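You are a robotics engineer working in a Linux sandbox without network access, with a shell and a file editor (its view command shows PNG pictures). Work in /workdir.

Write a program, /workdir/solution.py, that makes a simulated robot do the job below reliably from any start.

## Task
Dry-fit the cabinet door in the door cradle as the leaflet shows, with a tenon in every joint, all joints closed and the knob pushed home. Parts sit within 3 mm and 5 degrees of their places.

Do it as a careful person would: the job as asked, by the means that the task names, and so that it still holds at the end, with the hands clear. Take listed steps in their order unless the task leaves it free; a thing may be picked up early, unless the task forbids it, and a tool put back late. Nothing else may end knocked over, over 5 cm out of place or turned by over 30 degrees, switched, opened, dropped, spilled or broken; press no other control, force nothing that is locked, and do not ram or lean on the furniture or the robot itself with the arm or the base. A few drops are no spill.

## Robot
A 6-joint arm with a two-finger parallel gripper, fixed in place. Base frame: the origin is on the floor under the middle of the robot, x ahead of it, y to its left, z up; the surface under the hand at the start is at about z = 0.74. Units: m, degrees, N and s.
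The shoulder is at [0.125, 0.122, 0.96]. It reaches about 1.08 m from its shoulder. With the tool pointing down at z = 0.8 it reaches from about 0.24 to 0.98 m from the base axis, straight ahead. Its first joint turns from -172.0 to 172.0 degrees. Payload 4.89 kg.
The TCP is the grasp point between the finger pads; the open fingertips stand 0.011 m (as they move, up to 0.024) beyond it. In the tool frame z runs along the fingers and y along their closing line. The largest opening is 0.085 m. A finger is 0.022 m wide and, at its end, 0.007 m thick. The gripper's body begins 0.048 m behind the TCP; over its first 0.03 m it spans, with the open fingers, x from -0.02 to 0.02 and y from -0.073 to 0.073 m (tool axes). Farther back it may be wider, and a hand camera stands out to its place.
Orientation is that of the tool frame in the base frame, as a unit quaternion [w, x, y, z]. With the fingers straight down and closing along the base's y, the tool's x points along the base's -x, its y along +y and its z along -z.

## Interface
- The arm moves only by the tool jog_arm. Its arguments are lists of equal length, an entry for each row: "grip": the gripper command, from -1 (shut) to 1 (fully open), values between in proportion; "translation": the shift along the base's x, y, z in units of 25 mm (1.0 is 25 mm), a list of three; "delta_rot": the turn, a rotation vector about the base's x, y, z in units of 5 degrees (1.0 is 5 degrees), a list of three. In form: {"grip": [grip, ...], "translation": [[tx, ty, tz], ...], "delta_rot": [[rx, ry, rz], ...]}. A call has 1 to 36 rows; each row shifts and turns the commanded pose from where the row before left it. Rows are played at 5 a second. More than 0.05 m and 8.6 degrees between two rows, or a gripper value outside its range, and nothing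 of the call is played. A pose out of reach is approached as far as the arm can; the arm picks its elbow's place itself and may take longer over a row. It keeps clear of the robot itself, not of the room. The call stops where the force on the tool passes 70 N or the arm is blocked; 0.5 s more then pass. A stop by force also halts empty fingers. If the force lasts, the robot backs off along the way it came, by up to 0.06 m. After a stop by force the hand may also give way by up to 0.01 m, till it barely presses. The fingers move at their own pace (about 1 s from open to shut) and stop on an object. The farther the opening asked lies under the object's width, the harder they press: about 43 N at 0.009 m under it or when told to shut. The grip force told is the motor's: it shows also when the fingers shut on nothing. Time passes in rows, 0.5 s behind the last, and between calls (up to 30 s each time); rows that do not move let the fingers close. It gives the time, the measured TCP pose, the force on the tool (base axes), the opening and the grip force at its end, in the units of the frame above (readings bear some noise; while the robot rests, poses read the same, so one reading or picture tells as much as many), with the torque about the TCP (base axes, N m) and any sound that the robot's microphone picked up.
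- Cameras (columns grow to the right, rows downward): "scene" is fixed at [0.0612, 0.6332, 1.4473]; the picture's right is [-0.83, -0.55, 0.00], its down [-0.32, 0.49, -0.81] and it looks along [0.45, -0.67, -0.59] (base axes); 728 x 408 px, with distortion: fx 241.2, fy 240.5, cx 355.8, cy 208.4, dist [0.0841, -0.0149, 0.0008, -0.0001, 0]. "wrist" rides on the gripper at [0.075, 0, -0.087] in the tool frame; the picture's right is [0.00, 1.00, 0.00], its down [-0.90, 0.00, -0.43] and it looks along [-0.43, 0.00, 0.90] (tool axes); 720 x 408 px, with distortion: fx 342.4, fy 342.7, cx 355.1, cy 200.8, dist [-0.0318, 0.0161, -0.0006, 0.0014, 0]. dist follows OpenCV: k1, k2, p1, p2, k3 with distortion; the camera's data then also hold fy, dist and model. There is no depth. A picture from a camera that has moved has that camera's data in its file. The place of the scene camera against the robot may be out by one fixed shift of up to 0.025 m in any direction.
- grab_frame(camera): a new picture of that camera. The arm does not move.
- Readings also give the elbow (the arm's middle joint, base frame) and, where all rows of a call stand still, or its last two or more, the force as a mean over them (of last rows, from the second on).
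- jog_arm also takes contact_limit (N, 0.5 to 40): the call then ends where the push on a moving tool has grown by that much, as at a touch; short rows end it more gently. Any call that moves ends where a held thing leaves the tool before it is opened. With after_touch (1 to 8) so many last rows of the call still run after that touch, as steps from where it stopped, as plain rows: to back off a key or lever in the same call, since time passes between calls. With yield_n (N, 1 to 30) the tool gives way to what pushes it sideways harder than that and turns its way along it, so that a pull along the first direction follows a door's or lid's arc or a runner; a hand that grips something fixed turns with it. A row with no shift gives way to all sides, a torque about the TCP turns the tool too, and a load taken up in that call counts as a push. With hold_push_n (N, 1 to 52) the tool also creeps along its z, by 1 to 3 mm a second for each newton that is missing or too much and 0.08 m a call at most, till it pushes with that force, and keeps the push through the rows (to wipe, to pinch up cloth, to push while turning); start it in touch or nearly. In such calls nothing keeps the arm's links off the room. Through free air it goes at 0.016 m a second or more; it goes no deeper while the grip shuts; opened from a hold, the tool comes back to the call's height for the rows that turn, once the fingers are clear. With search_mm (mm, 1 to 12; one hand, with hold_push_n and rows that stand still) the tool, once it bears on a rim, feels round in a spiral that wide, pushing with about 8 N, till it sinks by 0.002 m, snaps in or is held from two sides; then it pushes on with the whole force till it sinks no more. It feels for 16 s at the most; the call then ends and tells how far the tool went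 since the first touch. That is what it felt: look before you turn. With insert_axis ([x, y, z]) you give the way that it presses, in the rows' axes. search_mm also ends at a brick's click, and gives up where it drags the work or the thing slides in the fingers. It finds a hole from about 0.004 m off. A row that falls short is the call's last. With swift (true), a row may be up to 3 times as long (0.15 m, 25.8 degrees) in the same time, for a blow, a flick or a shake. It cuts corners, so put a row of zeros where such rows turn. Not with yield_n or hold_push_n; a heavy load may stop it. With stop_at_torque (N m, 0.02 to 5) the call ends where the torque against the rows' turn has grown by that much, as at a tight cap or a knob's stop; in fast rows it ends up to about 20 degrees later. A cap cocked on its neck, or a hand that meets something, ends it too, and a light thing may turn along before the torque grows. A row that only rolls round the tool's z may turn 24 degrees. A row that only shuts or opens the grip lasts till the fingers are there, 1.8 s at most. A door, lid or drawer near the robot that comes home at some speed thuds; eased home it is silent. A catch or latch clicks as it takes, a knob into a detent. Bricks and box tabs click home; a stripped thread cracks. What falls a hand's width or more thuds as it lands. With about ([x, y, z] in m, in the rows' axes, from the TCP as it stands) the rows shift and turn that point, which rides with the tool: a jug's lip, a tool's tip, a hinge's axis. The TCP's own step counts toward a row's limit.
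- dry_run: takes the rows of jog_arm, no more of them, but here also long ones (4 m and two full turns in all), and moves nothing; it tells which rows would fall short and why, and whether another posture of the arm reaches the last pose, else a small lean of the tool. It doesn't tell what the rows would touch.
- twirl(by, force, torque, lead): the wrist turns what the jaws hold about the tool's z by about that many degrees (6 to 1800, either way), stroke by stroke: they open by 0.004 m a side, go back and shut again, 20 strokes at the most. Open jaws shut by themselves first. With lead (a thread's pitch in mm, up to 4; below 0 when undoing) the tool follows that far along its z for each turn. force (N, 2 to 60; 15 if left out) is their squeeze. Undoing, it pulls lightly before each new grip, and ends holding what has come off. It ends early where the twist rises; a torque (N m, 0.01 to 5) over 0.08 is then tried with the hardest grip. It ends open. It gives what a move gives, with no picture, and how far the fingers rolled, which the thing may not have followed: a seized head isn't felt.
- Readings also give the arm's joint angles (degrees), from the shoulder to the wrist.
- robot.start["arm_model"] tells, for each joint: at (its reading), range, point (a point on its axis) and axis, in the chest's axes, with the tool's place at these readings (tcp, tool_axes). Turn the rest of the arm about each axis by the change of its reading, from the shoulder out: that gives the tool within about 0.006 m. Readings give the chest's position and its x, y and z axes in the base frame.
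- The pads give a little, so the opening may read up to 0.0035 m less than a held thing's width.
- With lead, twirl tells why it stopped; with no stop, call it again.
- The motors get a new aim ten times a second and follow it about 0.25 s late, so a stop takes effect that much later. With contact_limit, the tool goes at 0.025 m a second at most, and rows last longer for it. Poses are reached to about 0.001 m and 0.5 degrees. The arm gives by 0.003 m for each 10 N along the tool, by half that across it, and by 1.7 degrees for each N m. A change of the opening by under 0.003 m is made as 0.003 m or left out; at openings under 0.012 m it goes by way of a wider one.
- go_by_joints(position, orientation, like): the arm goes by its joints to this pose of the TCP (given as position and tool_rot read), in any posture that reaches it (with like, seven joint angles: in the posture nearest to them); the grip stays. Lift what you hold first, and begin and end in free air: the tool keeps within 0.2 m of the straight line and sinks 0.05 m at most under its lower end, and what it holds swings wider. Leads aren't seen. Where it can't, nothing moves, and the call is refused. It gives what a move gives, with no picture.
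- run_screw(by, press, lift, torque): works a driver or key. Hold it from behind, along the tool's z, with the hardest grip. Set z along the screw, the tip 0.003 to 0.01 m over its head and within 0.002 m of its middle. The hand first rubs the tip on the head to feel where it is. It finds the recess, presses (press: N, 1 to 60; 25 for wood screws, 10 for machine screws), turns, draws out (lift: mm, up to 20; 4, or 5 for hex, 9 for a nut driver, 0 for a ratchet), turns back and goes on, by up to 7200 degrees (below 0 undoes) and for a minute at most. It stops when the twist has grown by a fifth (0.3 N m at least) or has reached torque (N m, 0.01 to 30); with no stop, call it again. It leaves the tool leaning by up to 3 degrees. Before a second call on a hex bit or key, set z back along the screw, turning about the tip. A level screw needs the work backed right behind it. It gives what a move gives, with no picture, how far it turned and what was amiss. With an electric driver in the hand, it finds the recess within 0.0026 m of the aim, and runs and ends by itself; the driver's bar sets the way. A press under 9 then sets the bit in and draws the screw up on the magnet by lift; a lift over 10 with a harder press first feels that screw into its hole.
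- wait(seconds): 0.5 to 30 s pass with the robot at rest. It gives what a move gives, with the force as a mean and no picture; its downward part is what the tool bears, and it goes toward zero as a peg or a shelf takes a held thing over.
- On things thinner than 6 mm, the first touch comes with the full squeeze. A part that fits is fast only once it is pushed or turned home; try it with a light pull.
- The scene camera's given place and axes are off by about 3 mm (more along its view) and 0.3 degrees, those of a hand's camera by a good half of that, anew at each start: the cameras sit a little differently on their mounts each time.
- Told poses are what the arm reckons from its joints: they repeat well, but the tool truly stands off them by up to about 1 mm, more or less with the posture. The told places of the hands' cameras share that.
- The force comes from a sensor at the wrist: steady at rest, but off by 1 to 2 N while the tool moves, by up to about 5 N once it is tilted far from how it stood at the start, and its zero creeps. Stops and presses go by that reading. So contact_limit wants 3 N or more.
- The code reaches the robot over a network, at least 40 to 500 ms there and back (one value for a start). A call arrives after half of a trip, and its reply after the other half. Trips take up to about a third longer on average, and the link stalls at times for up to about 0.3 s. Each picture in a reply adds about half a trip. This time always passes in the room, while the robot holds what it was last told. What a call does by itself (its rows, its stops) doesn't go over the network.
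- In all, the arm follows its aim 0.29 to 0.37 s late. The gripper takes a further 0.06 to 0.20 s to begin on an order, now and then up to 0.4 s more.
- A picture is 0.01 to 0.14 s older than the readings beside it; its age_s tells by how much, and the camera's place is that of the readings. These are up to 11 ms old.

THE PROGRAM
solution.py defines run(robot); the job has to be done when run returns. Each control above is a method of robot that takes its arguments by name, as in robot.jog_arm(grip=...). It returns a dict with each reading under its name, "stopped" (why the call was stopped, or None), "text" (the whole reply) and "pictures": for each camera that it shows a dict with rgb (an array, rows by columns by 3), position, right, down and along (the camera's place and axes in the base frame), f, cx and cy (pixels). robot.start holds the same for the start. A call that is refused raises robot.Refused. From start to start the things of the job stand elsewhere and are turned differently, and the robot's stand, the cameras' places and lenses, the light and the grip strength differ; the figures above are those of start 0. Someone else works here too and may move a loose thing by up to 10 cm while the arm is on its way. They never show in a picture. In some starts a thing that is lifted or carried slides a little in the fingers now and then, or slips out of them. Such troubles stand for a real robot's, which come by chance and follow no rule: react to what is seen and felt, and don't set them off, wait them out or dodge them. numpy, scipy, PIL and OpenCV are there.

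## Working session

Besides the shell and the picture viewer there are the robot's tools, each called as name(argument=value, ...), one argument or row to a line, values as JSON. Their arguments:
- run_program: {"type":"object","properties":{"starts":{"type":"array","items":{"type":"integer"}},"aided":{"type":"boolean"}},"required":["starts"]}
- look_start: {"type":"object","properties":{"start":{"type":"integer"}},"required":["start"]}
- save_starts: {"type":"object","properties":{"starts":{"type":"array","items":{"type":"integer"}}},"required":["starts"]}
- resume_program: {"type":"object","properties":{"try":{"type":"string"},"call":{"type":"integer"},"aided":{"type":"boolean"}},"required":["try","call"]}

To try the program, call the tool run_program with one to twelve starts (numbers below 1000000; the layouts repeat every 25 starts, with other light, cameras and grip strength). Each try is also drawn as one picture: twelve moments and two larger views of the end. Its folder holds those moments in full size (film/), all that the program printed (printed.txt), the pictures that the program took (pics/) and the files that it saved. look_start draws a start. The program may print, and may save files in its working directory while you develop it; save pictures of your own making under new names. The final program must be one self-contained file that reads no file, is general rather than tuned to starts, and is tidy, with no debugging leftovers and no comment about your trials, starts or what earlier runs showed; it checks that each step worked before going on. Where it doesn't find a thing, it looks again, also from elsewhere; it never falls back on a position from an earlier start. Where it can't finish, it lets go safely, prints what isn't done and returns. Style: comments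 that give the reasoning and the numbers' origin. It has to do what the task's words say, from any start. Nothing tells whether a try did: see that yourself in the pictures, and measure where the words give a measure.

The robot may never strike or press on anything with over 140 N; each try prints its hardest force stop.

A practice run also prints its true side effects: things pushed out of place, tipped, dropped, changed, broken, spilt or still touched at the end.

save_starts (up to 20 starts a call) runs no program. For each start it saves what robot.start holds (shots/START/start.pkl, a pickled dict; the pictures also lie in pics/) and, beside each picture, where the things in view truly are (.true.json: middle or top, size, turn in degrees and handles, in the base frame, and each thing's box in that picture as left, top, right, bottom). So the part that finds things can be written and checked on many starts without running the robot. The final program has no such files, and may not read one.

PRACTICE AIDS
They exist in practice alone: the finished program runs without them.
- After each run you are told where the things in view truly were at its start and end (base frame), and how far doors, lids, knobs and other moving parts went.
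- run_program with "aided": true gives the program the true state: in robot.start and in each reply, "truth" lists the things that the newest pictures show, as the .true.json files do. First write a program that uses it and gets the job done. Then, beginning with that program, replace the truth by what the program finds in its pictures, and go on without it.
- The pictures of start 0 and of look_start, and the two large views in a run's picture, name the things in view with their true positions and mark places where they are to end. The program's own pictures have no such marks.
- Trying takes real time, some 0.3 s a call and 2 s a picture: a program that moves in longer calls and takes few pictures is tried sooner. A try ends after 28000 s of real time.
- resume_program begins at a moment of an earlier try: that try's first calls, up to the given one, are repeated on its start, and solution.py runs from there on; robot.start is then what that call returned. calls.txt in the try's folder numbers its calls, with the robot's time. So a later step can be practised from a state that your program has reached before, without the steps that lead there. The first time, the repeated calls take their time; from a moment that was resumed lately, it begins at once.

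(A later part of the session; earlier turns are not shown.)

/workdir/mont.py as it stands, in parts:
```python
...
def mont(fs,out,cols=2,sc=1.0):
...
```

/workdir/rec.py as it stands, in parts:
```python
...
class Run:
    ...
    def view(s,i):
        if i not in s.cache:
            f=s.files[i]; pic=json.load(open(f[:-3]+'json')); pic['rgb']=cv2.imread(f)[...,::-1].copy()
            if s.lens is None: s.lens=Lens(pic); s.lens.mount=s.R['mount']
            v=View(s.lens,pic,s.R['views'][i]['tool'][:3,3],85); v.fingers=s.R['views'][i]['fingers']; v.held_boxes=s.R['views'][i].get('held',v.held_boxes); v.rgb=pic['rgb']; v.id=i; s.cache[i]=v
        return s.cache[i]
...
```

```bash
cd /workdir; cat src/g_job.py src/z_debug.py
```

```text
# ---------------------------------------------------------------------------------------------
# Taking stock of the bench
# ---------------------------------------------------------------------------------------------

BOTH_WAYS = [UPRIGHT, turn(z=180)]
# Things of like outline are searched for together; then each proves to be one of these.
STILES = [(BORED_STILE, way) for way in BOTH_WAYS] + [(PLAIN_STILE, UPRIGHT)]
RAILS = [(TWIN_RAIL, UPRIGHT)] + [(END_RAIL, way) for way in BOTH_WAYS]


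class Bench:
    """Finds the things, and keeps the pictures in which nothing has been moved yet."""

    def __init__(self, hand):
        self.hand = hand
        self.things = hand.things
        self.views = []
        self.cradle = None

    def survey(self):
        """Twelve overlapping views of the bench, from above the leaflet's top (265 mm)."""
        self.hand.arm.grip(WIDEST)
        views = []
        for row, (x, tilt) in enumerate(((520, 20), (670, 12), (820, 0))):
            for y in (-450, -210, 30, 270)[::1 - row % 2 * 2]:
                self.hand.travel(within_reach(shift(x, y, TABLE + 350) @ turn(y=tilt) @ DOWN))
                views.append(self.hand.look())
        self.views += views
        return Survey(views)

    def look_closer(self, thing):
        """Two views of a thing from either side, with the hand over all loose parts."""
        spot = thing.place * (1, 1, 0) + Z * corners(thing.boxes)[:, 2].max()
        yaw, aside = np.degrees(np.arctan2(spot[1], spot[0])), 55
        if thing.shape is BORED_STILE:  # its two long faces must show, to tell which has the bore
            yaw, aside = yaw + (heading(thing.pose) - yaw + 90) % 180 - 90, 130
        attitude = turn(z=yaw) @ turn(y=np.interp(norm(spot[:2]), (750, 1000), (10, -12))) @ DOWN
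        views = self.hand.look_at([spot], attitude, OVER_LOOSE_PARTS + 125 - spot[2], (-aside, aside))
        self.views += views
        return views

    def find(self, survey, variants, number=1, floors=(TABLE,)):
        """Find things of like outline; `variants` lists the (shape, turn) that they may prove to be."""
        shape = variants[0][0]
        spread = on_level(2, 1 if shape.half.max() > 100 else 4)
        ranked = []
        for floor in floors:
            for score, pose in survey.candidates(shape, resting(shape, UPRIGHT, floor), 6 + 2 * number):
                thing = Thing(shape, pose)
                if self.has_room(thing, floor):
                    fit(thing, survey.views, self.things, spread)
                    ranked.append((score + weakest_agreement(thing, survey.views, self.things), floor, thing))
        found = []
        for score, floor, thing in sorted(ranked, key=lambda entry: -entry[0])[:number + 4]:
            if len(found) == number or not self.has_room(thing, floor):
                continue
            close = self.look_closer(thing)
            views = survey.views + close
            fit(thing, views, self.things, spread)
            rivals = sorted((Thing(shape, thing.pose @ turned) for shape, turned in variants),
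                            key=lambda variant: -evidence(variant, views, self.things))
            thing = rivals[0]
            fit(thing, views, self.things, spread, search=False)
            note("find", thing.shape.name, thing.place, weakest_agreement(thing, views, self.things), agreement(thing, close, self.things), np.array([evidence(r, views, self.things) for r in rivals]))
            if weakest_agreement(thing, views, self.things) > SEEN:
                found.append(thing)
                self.things.append(thing)
        return found

    def has_room(self, thing, floor):
        """Whether a thing could be there: clear of what is known, and with something under it."""
        known = boxes_of(self.things)
        if floor > TABLE and clearance(shift(z=-3) @ thing.boxes, known) > 0:
            return False
        return clearance(grown(thing.boxes, -3), known) > 0

    def calibrate(self):
        targets = [thing for thing in self.things if thing.shape not in (LEAFLET, TENON, PANEL, KNOB)]
        calibrate(targets, self.views, self.things)
        note("mount", (inv(CAMERA) @ self.hand.arm.lens.mount)[:3, 3], rotation_between(UPRIGHT, inv(CAMERA) @ self.hand.arm.lens.mount))

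    def find_cradle(self, survey):
        """Find the cradle.  Views of it with the hand turned either way show the camera's mount."""
        for _, pose in survey.candidates(CRADLE, shift(z=TABLE), 3):
            cradle = Thing(CRADLE, pose)
            for yaw, x in ((90, 135), (90, -135), (-90, -135), (-90, 135)):
                attitude = turn(z=yaw) @ turn(y=5) @ DOWN
                self.views += self.hand.look_at([apply(pose, (x, 0, 20))], attitude, 280, asides=(0,))
            self.hand.arm.lens.mount = CAMERA
            fit(cradle, self.views, self.things, on_level(2, 0.5))
            calibrate([cradle], self.views, self.things)
            note("cradle", cradle.place, weakest_agreement(cradle, self.views, self.things))
            if weakest_agreement(cradle, self.views, self.things) > SEEN:
                self.cradle = cradle
                self.things.append(cradle)
                return
        raise Failed("the cradle was not found")

    def face_cradle(self):
        """Turn the cradle's model so that its -y is the side on which KNOB SIDE is printed."""
        x, y = np.meshgrid(np.arange(-36, 37, 1.0), np.arange(35, 42, 1.0))
        ink = []
        for side in (-1, 1):
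            points = apply(self.cradle.pose, np.c_[x.ravel(), side * y.ravel(), 0.5 + CRADLE_FLOOR + 0 * x.ravel()])
            contrasts = [0.0]
            for view in self.views:
                seen = view.sees(points, grown(boxes_of(self.things, [self.cradle]), 4))
                if seen.mean() > 0.4:
                    red = view.sample(view.project(points[seen])[None])[0, :, 0]
                    contrasts.append(abs(np.diff(red)).mean() / red.mean())
            ink.append(np.percentile(contrasts, 75))
        note("ink", np.array(ink) * 100)
        if ink[1] > ink[0]:
            self.cradle.pose = self.cradle.pose @ turn(z=180)

    def face_bore(self, stile):
        """Turn the bored stile's model so that its bore is on the side where a dark spot shows."""
        angles = np.radians(np.arange(0, 360, 30))
        rings = [np.c_[r * np.cos(angles), -10.3 + 0 * angles, BORE_HEIGHT + r * np.sin(angles)] for r in (2, 10)]
        views = self.look_closer(stile)
        darkness = []
        for pose in (stile.pose, stile.pose @ turn(z=180)):
            points, contrasts = apply(pose, np.vstack(rings)), []
            for view in views:
                if view.sees(points, boxes_of(self.things)).all():
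                    middle, around = view.sample(view.project(points).reshape(2, -1, 2))[..., 0]
                    contrasts.append(1 - middle.mean() / np.median(around))
            # A bore is darker by a third and a blank face not at all; a hidden side lies between.
            darkness.append(max(contrasts, default=0.12))
        note("bore", np.array(darkness))
        if darkness[1] > darkness[0]:
            stile.pose = stile.pose @ turn(z=180)

    def fill_holder(self, holder, shape, places):
        parts = [Thing(shape, holder.pose @ shift(*place)) for place in places]
        self.things += parts
        for part in parts:
            if fit(part, self.views, self.things, on_level(0.7, 0.7)) < SEEN - 0.1:
                self.things.remove(part)

    def find_everything(self):
        survey = self.survey()
        self.things.append(survey.leaflet())
        self.find_cradle(survey)
        wall = self.cradle.place[0] + 440
        self.hand.room = np.array([TABLE_TOP, box(wall, wall + 100, -900, 900, TABLE, 1600)])
        survey = Survey(list(self.views))
        block, = self.find(survey, [(BLOCK, way) for way in BOTH_WAYS])
        stand, = self.find(survey, [(STAND, UPRIGHT)])
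        self.calibrate()
        self.fill_holder(block, TENON, [(x, y, 20) for x, y in SOCKETS])
        self.fill_holder(stand, PANEL, [(0, y, 58) for y in SLOTS])
        self.find(survey, STILES, 2)
        self.find(survey, RAILS, 3)
        self.find(survey, [(KNOB, UPRIGHT)], floors=(TABLE, TABLE + CRADLE_FLOOR))
        self.calibrate()
        self.face_cradle()


# ---------------------------------------------------------------------------------------------
# The job
# ---------------------------------------------------------------------------------------------

class Seat:
    """A part's place in the door, in the cradle's frame.

    The part goes in along `way`, by `depth` from first touch to home.  `guides` lists the
    (seat, point) where it first meets other parts; None stands for the cradle.
    """

    def __init__(self, name, shape, pose, depth, guides, way=-Z):
        self.name, self.shape, self.pose, self.depth, self.way = name, shape, pose, depth, way
        tip = apply(shift(*-depth * way) @ pose, (0, 0, -shape.half[2]))
        self.guides = [(guide, np.array([x, *tip[1:]])) for guide, x in guides]
        self.part = None


def door_seats():
    """The seats in the order of the leaflet."""
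    stile_top = CRADLE_FLOOR + 45
    rail_top = stile_top + 110
    proud = 40 - MORTISE_DEPTH  # how far a tenon stands out
    sides = ("first", "middle", "last")
    bottom = Seat("plain stile", PLAIN_STILE, shift(z=stile_top - 22.5), 22, [(None, -135), (None, 135)])
    lower = [Seat(f"{side} lower tenon", TENON, shift(x, 0, stile_top + proud - 20), MORTISE_DEPTH,
                  [(bottom, x - 7), (bottom, x + 7)]) for side, x in zip(sides, MORTISES)]
    rails = [Seat(f"{side} rail", END_RAIL if x else TWIN_RAIL,
                  shift(x, 0, stile_top + 55) @ turn(z=180 * (x > 0)), proud, [(tenon, x)])
             for side, x, tenon in zip(sides, MORTISES, lower)]
    panels = [Seat(f"{side} panel", PANEL, shift(x, 0, stile_top - GROOVE_DEPTH + 62),
                   110 + GROOVE_DEPTH, [(a, x - 45), (b, x + 45)])
              for side, x, a, b in zip(sides[::2], (-63.5, 63.5), rails, rails[1:])]
    upper = [Seat(f"{side} upper tenon", TENON, shift(x, 0, rail_top + proud - 20), MORTISE_DEPTH,
                  [(rail, x - 7), (rail, x + 7)]) for side, x, rail in zip(sides, MORTISES, rails)]
    top = Seat("bored stile", BORED_STILE, shift(z=rail_top + 22.5), proud, list(zip(upper, MORTISES)))
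    knob = Seat("knob", KNOB, top.pose @ shift(0, -10 - 6.2, BORE_HEIGHT) @ turn(x=90), 13.8, [(top, 0)], Y)
    return [bottom, *lower, *rails, *panels, *upper, top, knob]


class Missed(Failed):
    """The held part did not go in; it is clear of the door again."""


class Job:
    def __init__(self, robot):
        self.hand = Hand(robot)
        self.arm = self.hand.arm
        self.things = self.hand.things
        self.bench = Bench(self.hand)
        self.seats = door_seats()
        self.symmetry = None  # which way round the held part is to go in

    @property
    def cradle(self):
        return self.bench.cradle

    def loose(self, *shapes):
        built = [seat.part for seat in self.seats]
        return [thing for thing in self.things if thing.shape in shapes and thing not in built]

    def along(self, *vector):
        """A vector in the cradle's axes, in base axes."""
        return self.cradle.pose[:3, :3] @ vector

    def entry(self, seat):
        """The part's pose at first touch, following its guides as they were last seen."""
        drawn = np.array([point for _, point in seat.guides])
        seen = [apply(inv(self.cradle.pose) @ guide.part.pose @ inv(guide.pose), point) if guide else point
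                for guide, point in seat.guides]
        off, xs = seen - drawn, drawn[:, 0] - seat.pose[0, 3]
        slope = np.polyfit(xs, off[:, 1], 1)[0] if len(xs) > 1 else 0.0
        off[:, 1] -= slope * xs
        middle = (off.max(0) + off.min(0)) / 2
        return self.cradle.pose @ nudged(seat.pose, np.r_[middle - seat.depth * seat.way, 0, 0, np.degrees(slope)])

    def tool_at_entry(self, seat):
        return self.entry(seat) @ self.symmetry @ inv(self.hand.in_tool)

    def leading_end(self, seat):
        """The two corners (tool frame) with which the held part goes in."""
        x, _, z = seat.shape.half * (seat.shape is not KNOB, 1, 1)
        return apply(self.hand.in_tool @ inv(self.symmetry), [(-x, 0, -z), (x, 0, -z)])

    def parking_spots(self, part):
        """Three places on the open table, within easy reach and near the part."""
        others = boxes_of(self.things, [part])
        ranked = []
        for x, y, _ in apply(self.cradle.pose @ BENCH, np.mgrid[-0.88:0.88:36j, -0.8:0.8:20j, 1:2].reshape(3, -1).T):
            room = clearance(np.array([box(x - 25, x + 25, y - 25, y + 25, TABLE, TABLE + 300)]), others, 110)
            ranked.append((norm(part.place[:2] - (x, y)) / 8 + max(0, abs(np.hypot(x, y) - 640) - 140) / 3 - room, x, y))
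        spots = []
        for _, *spot in sorted(ranked):
            if len(spots) < 3 and all(norm(np.subtract(spot, other)) > 120 for other in spots):
                spots.append(spot)
        return spots

    def restage(self, part):
        """Set a part down in the open, upright or else one turn of the hand nearer to upright."""
        hand, others = self.hand, boxes_of(self.things, [part])
        spots = self.parking_spots(part)
        for attitudes in ATTITUDES[part.shape]:
            goals = [shift(*spot) @ turn(z=yaw) @ resting(part.shape, attitude)
                     for spot in spots for yaw in range(0, 360, 30) for attitude in attitudes]
            goals = [goal for goal in goals if clearance(goal @ part.shape.boxes, others) > 20]
            cost, grasp, goal = hand.plan(part, goals, 40 * Z, for_fitting=False)
            if grasp:
                note("park", part.shape.name, cost, goal[:3, 3], goal[2, :3])
                hand.take(part, grasp)
                hand.put_down(goal)
                return
        raise Failed(f"the {part.shape.name} cannot be reached")

    def fetch(self, seat):
        """Take the part that is easiest to bring to this seat; tell whether there was one."""
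        hand, home = self.hand, self.cradle.pose @ seat.pose
        goals = [home @ symmetry for symmetry in seat.shape.symmetries]
        for part in self.loose(*ATTITUDES):
            if clearance(grown(home @ seat.shape.boxes, 6), part.boxes) < 0:
                self.restage(part)
                return False
        if seat.shape is BORED_STILE:
            self.bench.face_bore(*self.loose(BORED_STILE))
        plans = []
        for part in self.loose(seat.shape):
            cost, grasp, goal = hand.plan(part, goals, -(seat.depth + 20) * self.along(*seat.way), for_fitting=True)
            plans.append((cost + norm(part.place[:2]) / 500, part, grasp, goal))
        cost, part, grasp, goal = min(plans, key=lambda plan: plan[0])
        note("plan", seat.name, cost, grasp and np.r_[np.degrees(np.arcsin(grasp.tool[2, 0])), grasp.back[2, 3], grasp.width, grasp.tool[0, 3]])
        if grasp is None:
            self.restage(part)
            return False
        self.symmetry = inv(home) @ goal
        self.arm.grip(WIDEST)
        self.sight(seat, self.entry(seat) @ self.symmetry @ grasp.tool)
        hand.take(part, grasp)
        return True

    def sight(self, seat, tool):
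        """Measure a seat's guides with the arm nearly as it will stand to put the part in, so
        that the arm's own errors are the same both times."""
        hand = self.hand
        if seat.shape is KNOB:
            views = []
            for offset in ((0, -45, 20), (35, -25, 0), (-35, -25, 0), (0, -15, -12)):
                if Posture(shift(*self.along(*offset)) @ tool).possible:
                    hand.travel(shift(*self.along(*offset)) @ tool)
                    views.append(hand.look())
        else:
            mouth = apply(self.cradle.pose, [point for _, point in seat.guides])
            views = hand.look_at(mouth if norm(mouth[0] - mouth[-1]) > 80 else [mouth.mean(0)], tool, 135)
        for guide in dict.fromkeys(guide.part if guide else self.cradle for guide, _ in seat.guides):
            spread = freedom(guide.pose, (0.6, 0.6, 0.4), (0.15, 0.15, 0.3 if guide.shape.half[0] > 100 else 0.8))
            if fit(guide, views, self.things, spread) < SEEN - 0.1:
                raise Failed(f"the {guide.shape.name} that is to take the {seat.name} does not show")

    def dip_into_cradle(self, seat):
        """The slot is only 1 mm wider than the stile, too little to aim both ends at.  So one long
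        edge is dipped in first and laid against the slot's wall, which squares the stile."""
        hand, edge = self.hand, shift(0, 10, -22.5)

        def tool(x, y, z, roll):
            rolled = shift(x, y, z) @ edge @ turn(x=-roll) @ inv(edge)
            return self.entry(seat) @ rolled @ self.symmetry @ inv(hand.in_tool)

        for x in (0, 0.8, -0.8, 0, 1.6, -1.6):
            hand.travel(tool(0, -1.5, 30, 10))
            hand.check_hold()
            if not hand.lower(tool(x, -1.5, 4, 10)):
                continue
            hand.settle(tool(x, -1.5, 2.5, 10), self.leading_end(seat), 0.4)
            # Bearing on one end, the stile would turn in the fingers from about 4 N on.
            if not hand.feel_down((3.3, 1.4), 1.5):
                self.arm.follow([tool(x, *step) for step in ((0, -2.2, 10), (1.1, -2.2, 10), (1.1, -2.7, 6),
                                                             (1.1, -3.5, 3), (1.1, -5, 0), (0, -6, 0))],
                                contact_limit=14)
                return
            self.arm.move_by(12 * Z)
        raise Missed(f"the {seat.name} does not go into the cradle")

    def feel_into_joint(self, seat):
        """Feel the part into its guides; where it bears on a rim, lift it and aim a little aside.
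        The chamfers of tenons and panels take up 1.6 mm."""
        hand = self.hand
        for x, y in ((0, 0), (0, 1), (0, -1), (1, 0), (-1, 0), (0, 0), (0, 2), (0, -2), (2, 0), (-2, 0)):
            # From lower down, the hole's rim would show right behind the part's own edge.
            hand.travel(shift(z=40) @ self.tool_at_entry(seat))
            hand.check_hold()
            aim = shift(*self.along(x, y, 2.5)) @ self.tool_at_entry(seat)
            if not hand.lower(shift(z=1.5) @ aim):
                continue
            hand.settle(aim, self.leading_end(seat), 0.25)
            if not hand.feel_down((3.5, 1.5, 1.5, 1.5), 2.8 if seat.shape is BORED_STILE else 4.5):
                return
            self.arm.move_by(12 * Z)
        raise Missed(f"the {seat.name} does not go in")

    def press_home(self, seat):
        """Go down till the part stops.  If that is short of home, either it has slid down in the
        fingers, or it sticks and is eased to one side."""
        arm = self.arm

        def short():
            return arm.tool[2, 3] - self.tool_at_entry(seat)[2, 3] + seat.depth

        for x, y in ((0, 0.5), (0, -1), (0.6, 0.5), (-1.2, 0), (0.6, 1), (0, -2), (0, 1)):
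            arm.move_by(-(short() + 8) * Z, pace=3.5, contact_limit=8)
            note("down", short(), arm.force, arm.reading["stopped"] is not None)
            if short() > 2.5:
                self.hand.check_hold()
            if short() < 2.5:
                return
            arm.move_by(1.5 * Z)
            arm.move_by(self.along(x, y, 0))
        lack = short()
        arm.move_by((seat.depth - lack + 12) * Z, pace=6)
        raise Missed(f"the {seat.name} sticks {lack:.0f} mm short of home")

    def slide_knob_in(self, seat):
        """The loose door rocks back under less than 1 N, which the wrist cannot feel; so the
        camera tells whether the peg goes in or pushes the door away.  Where it pushes, the peg
        feels round in a spiral, and the door's own weight slips the bore onto it."""
        hand, arm, stile = self.hand, self.arm, self.seats[-2].part

        def measure():
            fit(stile, [hand.look()], self.things, freedom(upright, (0.5, 2, 0.3), (0.5, 0.1, 0.2)))
            rocked = max(0, (inv(upright) @ stile.pose)[1, 3])
            note("peg", radius, (arm.tool[:3, 3] - entry[:3, 3]) @ self.cradle.pose[:3, :3], "rocked", rocked, arm.force, arm.reading["stopped"] is not None)
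            return (arm.tool[:3, 3] - entry[:3, 3]) @ self.along(*Y) - rocked, rocked

        for radius in (1.2, 1.7, 1.2, 2.2, 2.2):
            hand.travel(shift(*self.along(0, -12, 0)) @ self.tool_at_entry(seat))
            hand.check_hold()
            fit(stile, [hand.look()], self.things, freedom(stile.pose, (0.5, 1, 0.05), (0.1, 0.05, 0.2)))
            entry, upright = self.tool_at_entry(seat), stile.pose
            hand.settle(shift(*self.along(0, -2, 0)) @ entry, self.leading_end(seat), 0.25)
            for step in (5.5, 3, 3, 2.5):
                arm.move_by(self.along(0, step, 0), pace=1.5, contact_limit=5)
                depth, rocked = measure()
                if rocked > 1.5 and not arm.reading["stopped"]:
                    # Its turns are 0.5 mm apart, half the peg's play.  A peg that is in needs less.
                    r = np.sqrt(np.linspace(0, 1, int(20 * radius ** 2))) * (radius if depth < 2 else 0.8)
                    path = np.r_[r * np.exp(2j * np.pi * r / 0.5), 0]
                    arm.play([np.r_[self.along(d.real, 0, d.imag), 0, 0, 0] for d in np.diff(path)], contact_limit=10)
                    depth, rocked = measure()
                if rocked > 3 or depth < 2 or arm.reading["stopped"]:
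                    break
            stile.pose = upright
            if depth > 7:  # deep enough to carry the knob's weight
                arm.move_by(self.along(0, -rocked, 0), pace=1)
                return
            arm.move_by(self.along(0, -depth - rocked - 5, 0), pace=1.5)
        raise Missed("the knob does not go in")

    def pinch_knob(self, seat):
        """Push the knob home with one finger on its head and the other behind the stile."""
        hand, arm, stile = self.hand, self.arm, self.seats[-2].part
        width = 20 + 40 - seat.depth
        middle = stile.pose @ shift(0, 10 - width / 2, BORE_HEIGHT - 12 + fingertip(width))
        arm.grip(width + 26)
        tool = min((middle @ way @ DOWN for way in BOTH_WAYS), key=lambda tool: abs(Posture(tool).roll))
        hand.travel(shift(z=45) @ tool)
        hand.settle(shift(z=35) @ tool, [(0, 0, 12)], 0.4)
        if arm.move_by(tool[:3, 3] - arm.tool[:3, 3], pace=4, contact_limit=5):
            arm.grip(width + 10)
            arm.grip(width + 4)
            arm.grip(0)
        note("pinch", arm.opening, arm.force)
        closed = arm.opening
        arm.grip(width + 26)
        arm.move_by(45 * Z, pace=8)
        return closed < width + 1

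    def check(self, seat, part):
        """Look at a part that was let go; it must be where its guides put it."""
        expected = shift(*seat.depth * self.along(*seat.way)) @ self.entry(seat)
        part.pose = expected
        views = self.hand.look_at_part(part, self.arm.tool, 135)
        slant = 0.2 if seat.shape.half[0] > 100 else 0.6
        seen = fit(part, views, self.things, freedom(expected, (1, 1, 1), (0.5, slant, slant)))
        off = inv(expected) @ part.pose
        note("check", seen, off[:3, 3], rotation_between(UPRIGHT, off))
        if seen < SEEN - 0.1 or abs(off[:3, 3]).max() > 2.2:
            raise Failed(f"the {seat.name} does not sit in its place")

    def fill(self, seat):
        hand = self.hand
        for _ in range(4):
            if self.fetch(seat):
                break
        part = hand.held
        if seat.shape is KNOB:
            self.slide_knob_in(seat)
            hand.let_go()
            self.pinch_knob(seat)
        else:
            (self.dip_into_cradle if seat.shape is PLAIN_STILE else self.feel_into_joint)(seat)
            self.press_home(seat)
            hand.let_go()
        self.check(seat, part)
        seat.part = part

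    def run(self):
        self.bench.find_everything()
        try:
            for seat in self.seats:
                self.fill(seat)
        except (Slipped, Lost) as e:
            hand = self.hand
            part = hand.held or e.part
            if hand.held:
                part.pose = self.arm.tool @ hand.in_tool
            note("fell" if hand.held else "lost", part.shape.name, part.place)
            hand.held = None
            self.things.remove(part)
            self.arm.move_by(30 * Z)
            self.arm.grip(WIDEST)
            for dx, dy in ((-90, -110), (-90, 110), (0, 0), (90, 110), (90, -110)):
                spot = np.r_[part.place[:2] + (dx, dy), TABLE]
                attitude = turn(z=np.degrees(np.arctan2(spot[1], spot[0]))) @ turn(y=np.interp(norm(spot[:2]), (750, 1000), (10, -12))) @ DOWN
                hand.look_at([spot], attitude, 300, (0,))
            raise


def run(robot):
    Job(robot).run()

# ---- development only
import pickle as _pk, traceback as _tb, time as _time
_LOG=[]; _REC=[]; _VIEWS=[]; _JOB=[]
def _f(a):
    if isinstance(a,(float,np.floating)): return '%.2f'%a
    if isinstance(a,np.ndarray): return '['+' '.join('%.2f'%v for v in a.ravel())+']'
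    return str(a)
def note(*a): _LOG.append('%d %s'%(_N[0],' '.join(map(_f,a))))
_N=[0]
_look=Arm.look
def _lk(self):
    v=_look(self); v.id=len(_VIEWS); v.call=_N[0]; _VIEWS.append(v); return v
Arm.look=_lk
_fit=fit
def fit(thing,views,things,spread,*a,**k):
    before=thing.pose; r=_fit(thing,views,things,spread,*a,**k)
    _REC.append(dict(name=thing.shape.name,before=before,after=thing.pose,views=[v.id for v in views],things=[(t.shape.name,t.pose) for t in things if t is not thing and t is not views[-1].held],held=thing is views[-1].held,spread=spread,score=r,call=_N[0],mount=views[0].lens.mount,by=_tb.extract_stack()[-2].name))
    return r
class _Count:
    def __init__(s,r): s._r=r; s.start=r.start; s.Refused=r.Refused; s.truth=[]
    def __getattr__(s,n):
        def f(**k):
            r=getattr(s._r,n)(**k); _N[0]+=1
            if n=='grab_frame': s.truth.append(r.get('truth'))
            if r.get('stopped') and 'as much as was asked' not in r['stopped']: note('STOP',r['stopped'][:200])
            for l in r['text'].split('\n'):
                if 'heard' in l or 'out of reach' in l: note('TEXT',l[:160])
            return r
        return f
_init=Job.__init__
def _ini(self,robot): _init(self,robot); _JOB.append(self)
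Job.__init__=_ini
_SNAPS=[]
def _snap(j): return dict(call=_N[0],things=[(t.shape.name,t.pose) for t in j.things],seats=[j.things.index(s.part) if s.part else None for s in j.seats],mount=j.arm.lens.mount,room=j.hand.room)
_fill=Job.fill
def _fl(self,seat): _SNAPS.append(_snap(self)); return _fill(self,seat)
Job.fill=_fl
def restore(robot,run,call):
    import glob
    R=_pk.load(open(glob.glob('/workdir/runs/*'+run)[0]+'/rec.pkl','rb')); S=[s for s in R.get('snaps',[]) if s['call']==call]; S=S[0] if S else R
    _N[0]=call
    robot.start=dict(robot.wait(seconds=0.5),pictures=robot.grab_frame(camera='wrist')['pictures'])
    SH={s.name:s for s in (PLAIN_STILE,BORED_STILE,END_RAIL,TWIN_RAIL,TENON,PANEL,KNOB,CRADLE,BLOCK,STAND,LEAFLET)}
    robot.truth.clear()
    j=Job(robot); j.things+=[Thing(SH[n],p) for n,p in S['things']]; j.hand.room=S['room']; j.arm.lens.mount=S['mount']
    j.bench.cradle=[t for t in j.things if t.shape is CRADLE][0]
    for s,i in zip(j.seats,S['seats']): s.part=None if i is None else j.things[i]
    return j
_run=run
def run(robot):
    t=_time.process_time(); c=_Count(robot)
    try: (globals().get('experiment') or _run)(c)
    except Exception as e: _LOG.append('EXC '+' < '.join('%s:%d'%(f.name,f.lineno) for f in _tb.extract_tb(e.__traceback__)[::-1][:6])+' '+repr(e)); print(_LOG[-1][-300:])
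    j=_JOB[-1]
    _pk.dump(dict(snaps=_SNAPS,rec=_REC,views=[dict(tool=v.tool,fingers=v.fingers,call=v.call,held=v.held_boxes) for v in _VIEWS],truth=c.truth,things=[(t.shape.name,t.pose) for t in j.things],seats=[j.things.index(s.part) if s.part else None for s in j.seats],mount=j.arm.lens.mount,room=j.hand.room),open('rec.pkl','wb'))
    open('log.txt','w').write('\n'.join(_LOG)+'\n')
    print('cpu',round(_time.process_time()-t),'seats',sum(s.part is not None for s in j.seats))
```

```bash
cd /workdir; cat rec.py off.py cmp.py logs.py dev.py x.py mont.py; ls runs; ls runs/025_start25 runs/025_start25/pics | head -40; nproc; free -g
```

```text
from dev import *
import json,os
SH={s.name:s for s in (PLAIN_STILE,BORED_STILE,END_RAIL,TWIN_RAIL,TENON,PANEL,KNOB,CRADLE,BLOCK,STAND,LEAFLET)}
class Run:
    def __init__(s,name):
        s.d=sorted(glob.glob(f'/workdir/runs/*{name}*'))[-1]; s.R=pickle.load(open(s.d+'/rec.pkl','rb')); s.rec=s.R['rec']
        s.files=sorted(glob.glob(s.d+'/pics/*_wrist.png'),key=lambda f:int(os.path.basename(f).split('_')[0]))[-len(s.R['views']):]; s.cache={}; s.lens=None
    def view(s,i):
        if i not in s.cache:
            f=s.files[i]; pic=json.load(open(f[:-3]+'json')); pic['rgb']=cv2.imread(f)[...,::-1].copy()
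            if s.lens is None: s.lens=Lens(pic); s.lens.mount=s.R['mount']
            v=View(s.lens,pic,s.R['views'][i]['tool'][:3,3],85); v.fingers=s.R['views'][i]['fingers']; v.held_boxes=s.R['views'][i].get('held',v.held_boxes); v.rgb=pic['rgb']; v.id=i; s.cache[i]=v
        return s.cache[i]
    def scene(s,k):
        r=s.rec[k]; t=Thing(SH[r['name']],r['after']); V=[s.view(i) for i in r['views']]
        for v in V: v.held=t if r.get('held') else None
        return t,V,[Thing(SH[n],p) for n,p in r['things']]
    def list(s,by=None,a=0,b=None):
        for k,r in list(enumerate(s.rec))[a:b]:
            if by and r['by'] not in by: continue
            d=inv(r['before'])@r['after']
            print(k,'c%d'%r['call'],r['by'],r['name'],'v%d'%r['views'][-1],'%.2f'%r['score'],np.round(r['after'][:3,3],1),'d',d[:3,3],rotation_between(UPRIGHT,d))
    def show(s,ks,out='pics/m1.png',cols=3,size=(240,170),sc=2,last=2,at=None,**kw):
        ims=[]
        for k in ks:
            t,V,T=s.scene(k)
            for v in V[-last:]:
                tr=Tracks(v,t,T,2); c=at if at is not None else tr.points.mean(0) if tr.count else t.place
                im=draw(v,T,[t],sc=sc,crop=(c,*size),**kw); cv2.putText(im,f'{k} v{v.id}',(4,16),0,0.55,(0,255,255),1); ims.append(im)
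        mont(ims,out,cols,1)
from rec import *
class FakeRobot:
    Refused=Exception
    def __init__(s):
        s.start=pickle.load(open('/workdir/shots/0/start.pkl','rb'))
def job_of(r):
    j=Job(FakeRobot()); j.things+=[Thing(SH[n],p) for n,p in r.R['things']]; j.hand.room=r.R['room']
    j.bench.cradle=[t for t in j.things if t.shape is CRADLE][0]
    for s,i in zip(j.seats,r.R['seats']): s.part=None if i is None else j.things[i]
    return j
def set_tool(j,p,opening=85):
    q=Rotation.from_matrix(p[:3,:3]).as_quat(); j.arm.reading=dict(j.arm.reading,position=p[:3,3]/1000,tool_rot=[q[3],*q[:3]],grip_width=opening/1000)
from rec import *
import sys
NM={'tenon':'beech tenon','end rail':'door end rail','plain stile':'plain door stile','bored stile':'bored door stile','panel':'walnut door panel','knob':'walnut door knob','twin-grooved rail':'twin-grooved rail'}
def true_of(r,k):
    e=r.rec[k]; ts=[t for t in (r.R['truth'][e['views'][-1]] or []) if t['name']==NM.get(e['name'])]
    if not ts: return None
    c=np.array([t['centre'] for t in ts])*1000
    return c[norm(c-e['after'][:3,3],axis=1).argmin()]
if __name__=='__main__':
  for d in sorted(glob.glob(f'runs/{sys.argv[1]}_start*')):
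    r=Run(os.path.basename(d))
    ks=[k for k,e in enumerate(r.rec) if e['by']=='check_hold']
    for k in ks[::2]:
        t=true_of(r,k)
        if t is None: continue
        e,f=r.rec[k],r.rec[k+1]
        print(d[-2:],k,e['name'][:7],'prior',e['before'][:3,3]-t,'tight %.2f'%e['score'],e['after'][:3,3]-t,'loose %.2f'%f['score'],f['after'][:3,3]-t)
import sys,glob,re
# compact per-seat summary of logs: python3 logs.py RUNPREFIX [starts]
for d in sorted(glob.glob(f'/workdir/runs/{sys.argv[1]}_start*'),key=lambda d:int(d.split('start')[1])):
    st=d.split('start')[1]
    if sys.argv[2:] and st not in sys.argv[2:]: continue
    out=[];cur=None
    for l in open(d+'/log.txt'):
        w=l.split()
        if not w: continue
        if w[0]=='EXC': out.append('EXC '+l[4:].strip()[-170:]); continue
        k=w[1]
        if k=='plan': out.append('|'+''.join(x[0] for x in re.match(r'\d+ plan ([a-z ]+)',l).group(1).split()))
        elif k=='hold':
            v=[float(x) for x in re.findall(r'-?\d+\.\d+',l)]
            out.append('h' if max(map(abs,v[2:5]))<1.2 else 'H(%.0f,%.0f,%.0f)'%(v[2],v[4],v[6]))
        elif k=='down': out.append('d%.0f'%float(w[2]))
        elif k=='peg': out.append('p')
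        elif k=='STOP': out.append('SLIP@'+w[0] if 'left the tool' in l else 'STOP@'+w[0])
        elif k in('lost','found','park','prop','shove','failed','done','pinch','fell'): out.append('<'+' '.join(w[1:])[:70]+'@'+w[0]+'>')
    print(st,' '.join(out).replace('h h','hh').replace('h d','hd').replace(' |','|'))
import pickle,glob,cv2,numpy as np,sys,time
def load(files=None):
    g={}
    src=''.join(open(f).read() for f in sorted(glob.glob('/workdir/src/[a-y]_*.py')))
    exec(compile(src,'solution_src','exec'),g); open('/tmp/solution_src','w').write(src); return g
globals().update({k:v for k,v in load().items() if not k.startswith('__')})
from mont import mont
def old_views(run):
    S=pickle.load(open(f'/workdir/runs/{run}/shots.pkl','rb')); S=[s for s in S if s['pic']['rgb'].shape[1]==720]; lens=Lens(S[0]['pic']); V=[]
    for s in S:
        v=View(lens,s['pic'],np.array(s['last']['position'])*1000,s['last']['grip_width']*1000); v.rgb=s['pic']['rgb']; v.truth=s['rd'].get('truth'); v.tag=s['tag']; V.append(v)
    return V
def draw(v,things,only=None,sc=2,crop=None,fingers=False,gamma=0.75,dots=True):
    im=cv2.resize(v.rgb[...,::-1],None,fx=sc,fy=sc,interpolation=cv2.INTER_CUBIC); im=(255*(im/255.)**gamma).astype(np.uint8)
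    for t in (things if only is None else only) if dots else []:
        tr=Tracks(v,t,things,2)
        if not tr.count: continue
        o,s=tr.nearest(2)
        for u,q in zip(tr.pixels,s*np.exp(-0.5*(o/0.8)**2)): cv2.circle(im,tuple(((u+.5)*sc-.5).round().astype(int)),1,(0,255,0) if q>0.4 else (0,0,255),-1)
    if fingers:
        for b in v.fingers: cv2.polylines(im,[cv2.convexHull((v.project(corners(b))*sc).astype(np.int32))],True,(255,255,0),1)
    if crop is not None:
        u=v.project(np.array([crop[0]],float))[0]; w,h=crop[1:]; x=int(np.clip(u[0]-w/2,0,720-w)*sc); y=int(np.clip(u[1]-h/2,0,408-h)*sc); im=im[y:y+int(h*sc),x:x+int(w*sc)]
    return im
def ps(p):
    r=rotation_between(turn(z=heading(p)),p)
    return '(%.2f %.2f %.2f yaw %.2f tilt %.2f %.2f)'%(*p[:3,3],heading(p),r[0],r[1])
np.set_printoptions(precision=2,suppress=True,linewidth=150)
def experiment(robot):
    j=restore(robot,'023_start28',849)
    j.fill(j.seats[-1])
import cv2,glob,sys,numpy as np
def mont(fs,out,cols=2,sc=1.0):
    ims=[]
    for f in fs:
        im=cv2.imread(f) if isinstance(f,str) else f
        im=cv2.resize(im,None,fx=sc,fy=sc,interpolation=cv2.INTER_CUBIC if sc>1 else cv2.INTER_AREA)
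        if isinstance(f,str): cv2.putText(im,'/'.join(f.split('/')[-3::2]),(5,18),0,0.55,(0,255,255),1)
        ims.append(im)
    h=max(i.shape[0] for i in ims); w=max(i.shape[1] for i in ims)
    ims=[np.pad(i,((0,h-i.shape[0]),(0,w-i.shape[1]),(0,0))) for i in ims]
    while len(ims)%cols: ims.append(np.zeros_like(ims[0]))
    cv2.imwrite(out,np.vstack([np.hstack(ims[i:i+cols]) for i in range(0,len(ims),cols)]))
if __name__=='__main__':
    mont(sys.argv[4:],sys.argv[1],int(sys.argv[2]),float(sys.argv[3]))
002_start1
003_start0
004_start0
005_start0
006_start0
007_start0
008_start0
009_start0
010_start0
011_start0
012_start25
012_start26
012_start27
012_start28
012_start29
012_start30
012_start31
012_start32
012_start33
012_start34
012_start35
012_start36
013_start25
014_start25
015_start25
016_start25
017_start25
018_start0
019_start25
020_start25
021_start50
022_start26
022_start27
022_start50
023_start26
023_start28
023_start29
023_start30
023_start31
023_start33
024_start28
025_start25
025_start26
025_start27
025_start30
025_start31
025_start32
025_start34
025_start35
025_start36
runs/025_start25:
calls.txt
film
film.png
log.txt
pics
printed.txt
rec.pkl
solution.py

runs/025_start25/pics:
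000_scene.json
000_scene.png
000_wrist.json
000_wrist.png
005_wrist.json
005_wrist.png
008_wrist.json
008_wrist.png
012_wrist.json
012_wrist.png
015_wrist.json
015_wrist.png
019_wrist.json
019_wrist.png
022_wrist.json
022_wrist.png
026_wrist.json
026_wrist.png
029_wrist.json
029_wrist.png
033_wrist.json
033_wrist.png
038_wrist.json
038_wrist.png
041_wrist.json
041_wrist.png
045_wrist.json
045_wrist.png
049_wrist.json
2
               total        used        free      shared  buff/cache   available
Mem:               3           0           3           0           0           3
Swap:              0           0           0
```

```bash
cd /workdir; python3 logs.py 025; cat > t5.py <<'E'
from rec import *
ims=[]
for s in (25,27,31,34,36):
    r=Run(f'025_start{s}'); n=len(r.R['views'])
    for i in (n-5,n-3,n-1):
        im=r.view(i).rgb[...,::-1].copy(); cv2.putText(im,f'{s} v{i}',(4,16),0,0.55,(0,255,255),1); ims.append(im)
mont(ims,'pics/m1.png',3,0.9)
r=Run('025_start27')
for t in r.R['truth'][-1]: print(t)
E
python3 t5.py
```

```text
25 |ps hd0|flt hd-0|mlt hd0|llt hd-0|fr hd-1|mr SLIP@432 <fell twin-grooved rail [616.21 -71.20 949.42]@432> EXC play:849 < follow:857 < travel:1024 < feel_into_joint:1533 < fill:1633 < _fl:1699 Slipped('the part left the fingers')
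26 |ps hd1|flt hd0|mlt hd0|llt hd1|fr hd-0|mr hd-1|lr hd-0|fp hd-0|lp hd-1|fut hd-0|mut H(1,3,0) d1|lut hd0|bs H(-1,3,-2) hh hhd-1|k h p h p h p p h p p p p <pinch 45.60 [0.34 -0.27 -0.13]@1040>
27 |ps hd0|flt hd0|mlt hd1|llt hd0|fr hd-1|mr hd-0|lr hd-0|fp hd0|lp hd1|fut SLIP@650 <fell tenon [868.13 -315.58 914.62]@650> EXC play:849 < follow:857 < travel:1024 < feel_into_joint:1533 < fill:1633 < _fl:1699 Slipped('the part left the fingers')
30 |ps hd1|flt hd0|mlt hd-0|llt hd-0|fr hd-0|mr hd-0|lr hd-0|fp hd1|lp hd-1|fut hd2|mut hd0|luti <park tenon 7.29 [520.00 -480.00 760.00] [0.00 0.00 1.00]@740> h|luti EXC restage:1464 < fetch:1477 < fill:1625 < _fl:1699 < run:1643 < run:1662 Failed('the tenon cannot be reached')
31 |ps hd1|flt hd-0|mlt hd0|llt hd-0|fr hd-0|mr hd-0|lr hd-0|fp H(-0,20,-0) d0|lp SLIP@602 <fell panel [820.48 300.60 979.14]@602> EXC play:849 < follow:857 < travel:1024 < feel_into_joint:1533 < fill:1633 < _fl:1699 Slipped('the part left the fingers')
32 |ps H(2,8,8) hh hh h EXC dip_into_cradle:1525 < fill:1633 < _fl:1699 < run:1643 < run:1662 < run:1715 Missed('the plain stile does not go into the cradle')
34 |ps hd1|flt hd1|mlt hd0|llt SLIP@312 <fell tenon [710.67 -153.49 915.14]@312> EXC play:849 < follow:857 < travel:1024 < feel_into_joint:1533 < fill:1633 < _fl:1699 Slipped('the part left the fingers')
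35 |ps hd-0|flt hd-0|mlt hd0|llt hd-0|fr hd-1|mr hd-1|lr hd0|fp hd-0|lp hd-0|fut hd0|mut hd-0|lut hd0|bs H(1,3,2) d-0|k h p h p h p h p h p h p h p EXC slide_knob_in:1589 < fill:1629 < _fl:1699 < run:1643 < run:1662 < run:1715 Missed('the knob does not go in')
36 |ps hd1|flt hd-1|mlt hd-1|llt hd-0|fr hd-0|mr H(-0,22,-0) d-1|lr hd-0|fp hd0|lp hd-0|fut SLIP@648 <fell tenon [697.23 -293.41 914.81]@648> EXC play:849 < follow:857 < travel:1024 < feel_into_joint:1533 < fill:1633 < _fl:1699 Slipped('the part left the fingers')
{'name': 'plain door stile', 'centre': [0.86, -0.05, 0.774], 'size': [0.3, 0.02, 0.045], 'yaw': -90.0, 'tilt': 0, 'foot_top_z': [0.752, 0.797]}
{'name': 'bored door stile', 'centre': [0.651, 0.016, 0.762], 'size': [0.3, 0.02, 0.045], 'yaw': 83.0, 'tilt': 0, 'foot_top_z': [0.74, 0.785]}
{'name': 'door end rail', 'centre': [0.861, -0.177, 0.852], 'size': [0.046, 0.02, 0.11], 'yaw': 90.0, 'tilt': 0, 'foot_top_z': [0.797, 0.907]}
{'name': 'beech tenon', 'centre': [0.86, 0.077, 0.796], 'size': [0.022, 0.008, 0.04], 'yaw': -90.0, 'tilt': 0, 'foot_top_z': [0.776, 0.816]}
{'name': 'beech tenon', 'centre': [0.861, -0.177, 0.796], 'size': [0.022, 0.008, 0.04], 'yaw': -90.0, 'tilt': 0, 'foot_top_z': [0.776, 0.816]}
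{'name': 'twin-grooved rail', 'centre': [0.861, -0.049, 0.852], 'size': [0.046, 0.02, 0.11], 'yaw': 90.0, 'tilt': 0, 'foot_top_z': [0.797, 0.907]}
{'name': 'beech tenon', 'centre': [0.86, -0.05, 0.797], 'size': [0.022, 0.008, 0.04], 'yaw': -90.0, 'tilt': 0, 'foot_top_z': [0.776, 0.817]}
{'name': 'beech tenon', 'centre': [0.92, -0.336, 0.772], 'size': [0.022, 0.008, 0.04], 'yaw': -112.0, 'tilt': 0, 'foot_top_z': [0.752, 0.792]}
{'name': 'door end rail', 'centre': [0.861, 0.076, 0.852], 'size': [0.046, 0.02, 0.11], 'yaw': -90.0, 'tilt': 0, 'foot_top_z': [0.797, 0.907]}
{'name': 'beech tenon', 'centre': [0.869, -0.307, 0.775], 'size': [0.022, 0.008, 0.04], 'yaw': -127.0, 'tilt': 53, 'foot_top_z': [0.754, 0.796]}
{'name': 'beech tenon', 'centre': [0.896, -0.395, 0.772], 'size': [0.022, 0.008, 0.04], 'yaw': -112.0, 'tilt': 0, 'foot_top_z': [0.752, 0.792]}
{'name': 'walnut door panel', 'centre': [0.861, 0.014, 0.851], 'size': [0.095, 0.006, 0.124], 'yaw': -90.0, 'tilt': 0, 'foot_top_z': [0.789, 0.913]}
{'name': 'walnut door panel', 'centre': [0.861, -0.113, 0.851], 'size': [0.095, 0.006, 0.124], 'yaw': -90.0, 'tilt': 0, 'foot_top_z': [0.789, 0.913]}
{'name': 'walnut door knob', 'centre': [0.652, -0.285, 0.76], 'size': [0.028, 0.028, 0.04], 'yaw': 52.0, 'tilt': 0, 'foot_top_z': [0.74, 0.78]}
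{'name': 'tenon block', 'centre': [0.829, -0.334, 0.752], 'size': [0.12, 0.22, 0.024], 'yaw': -112.0, 'tilt': 0, 'foot_top_z': [0.74, 0.764]}
```

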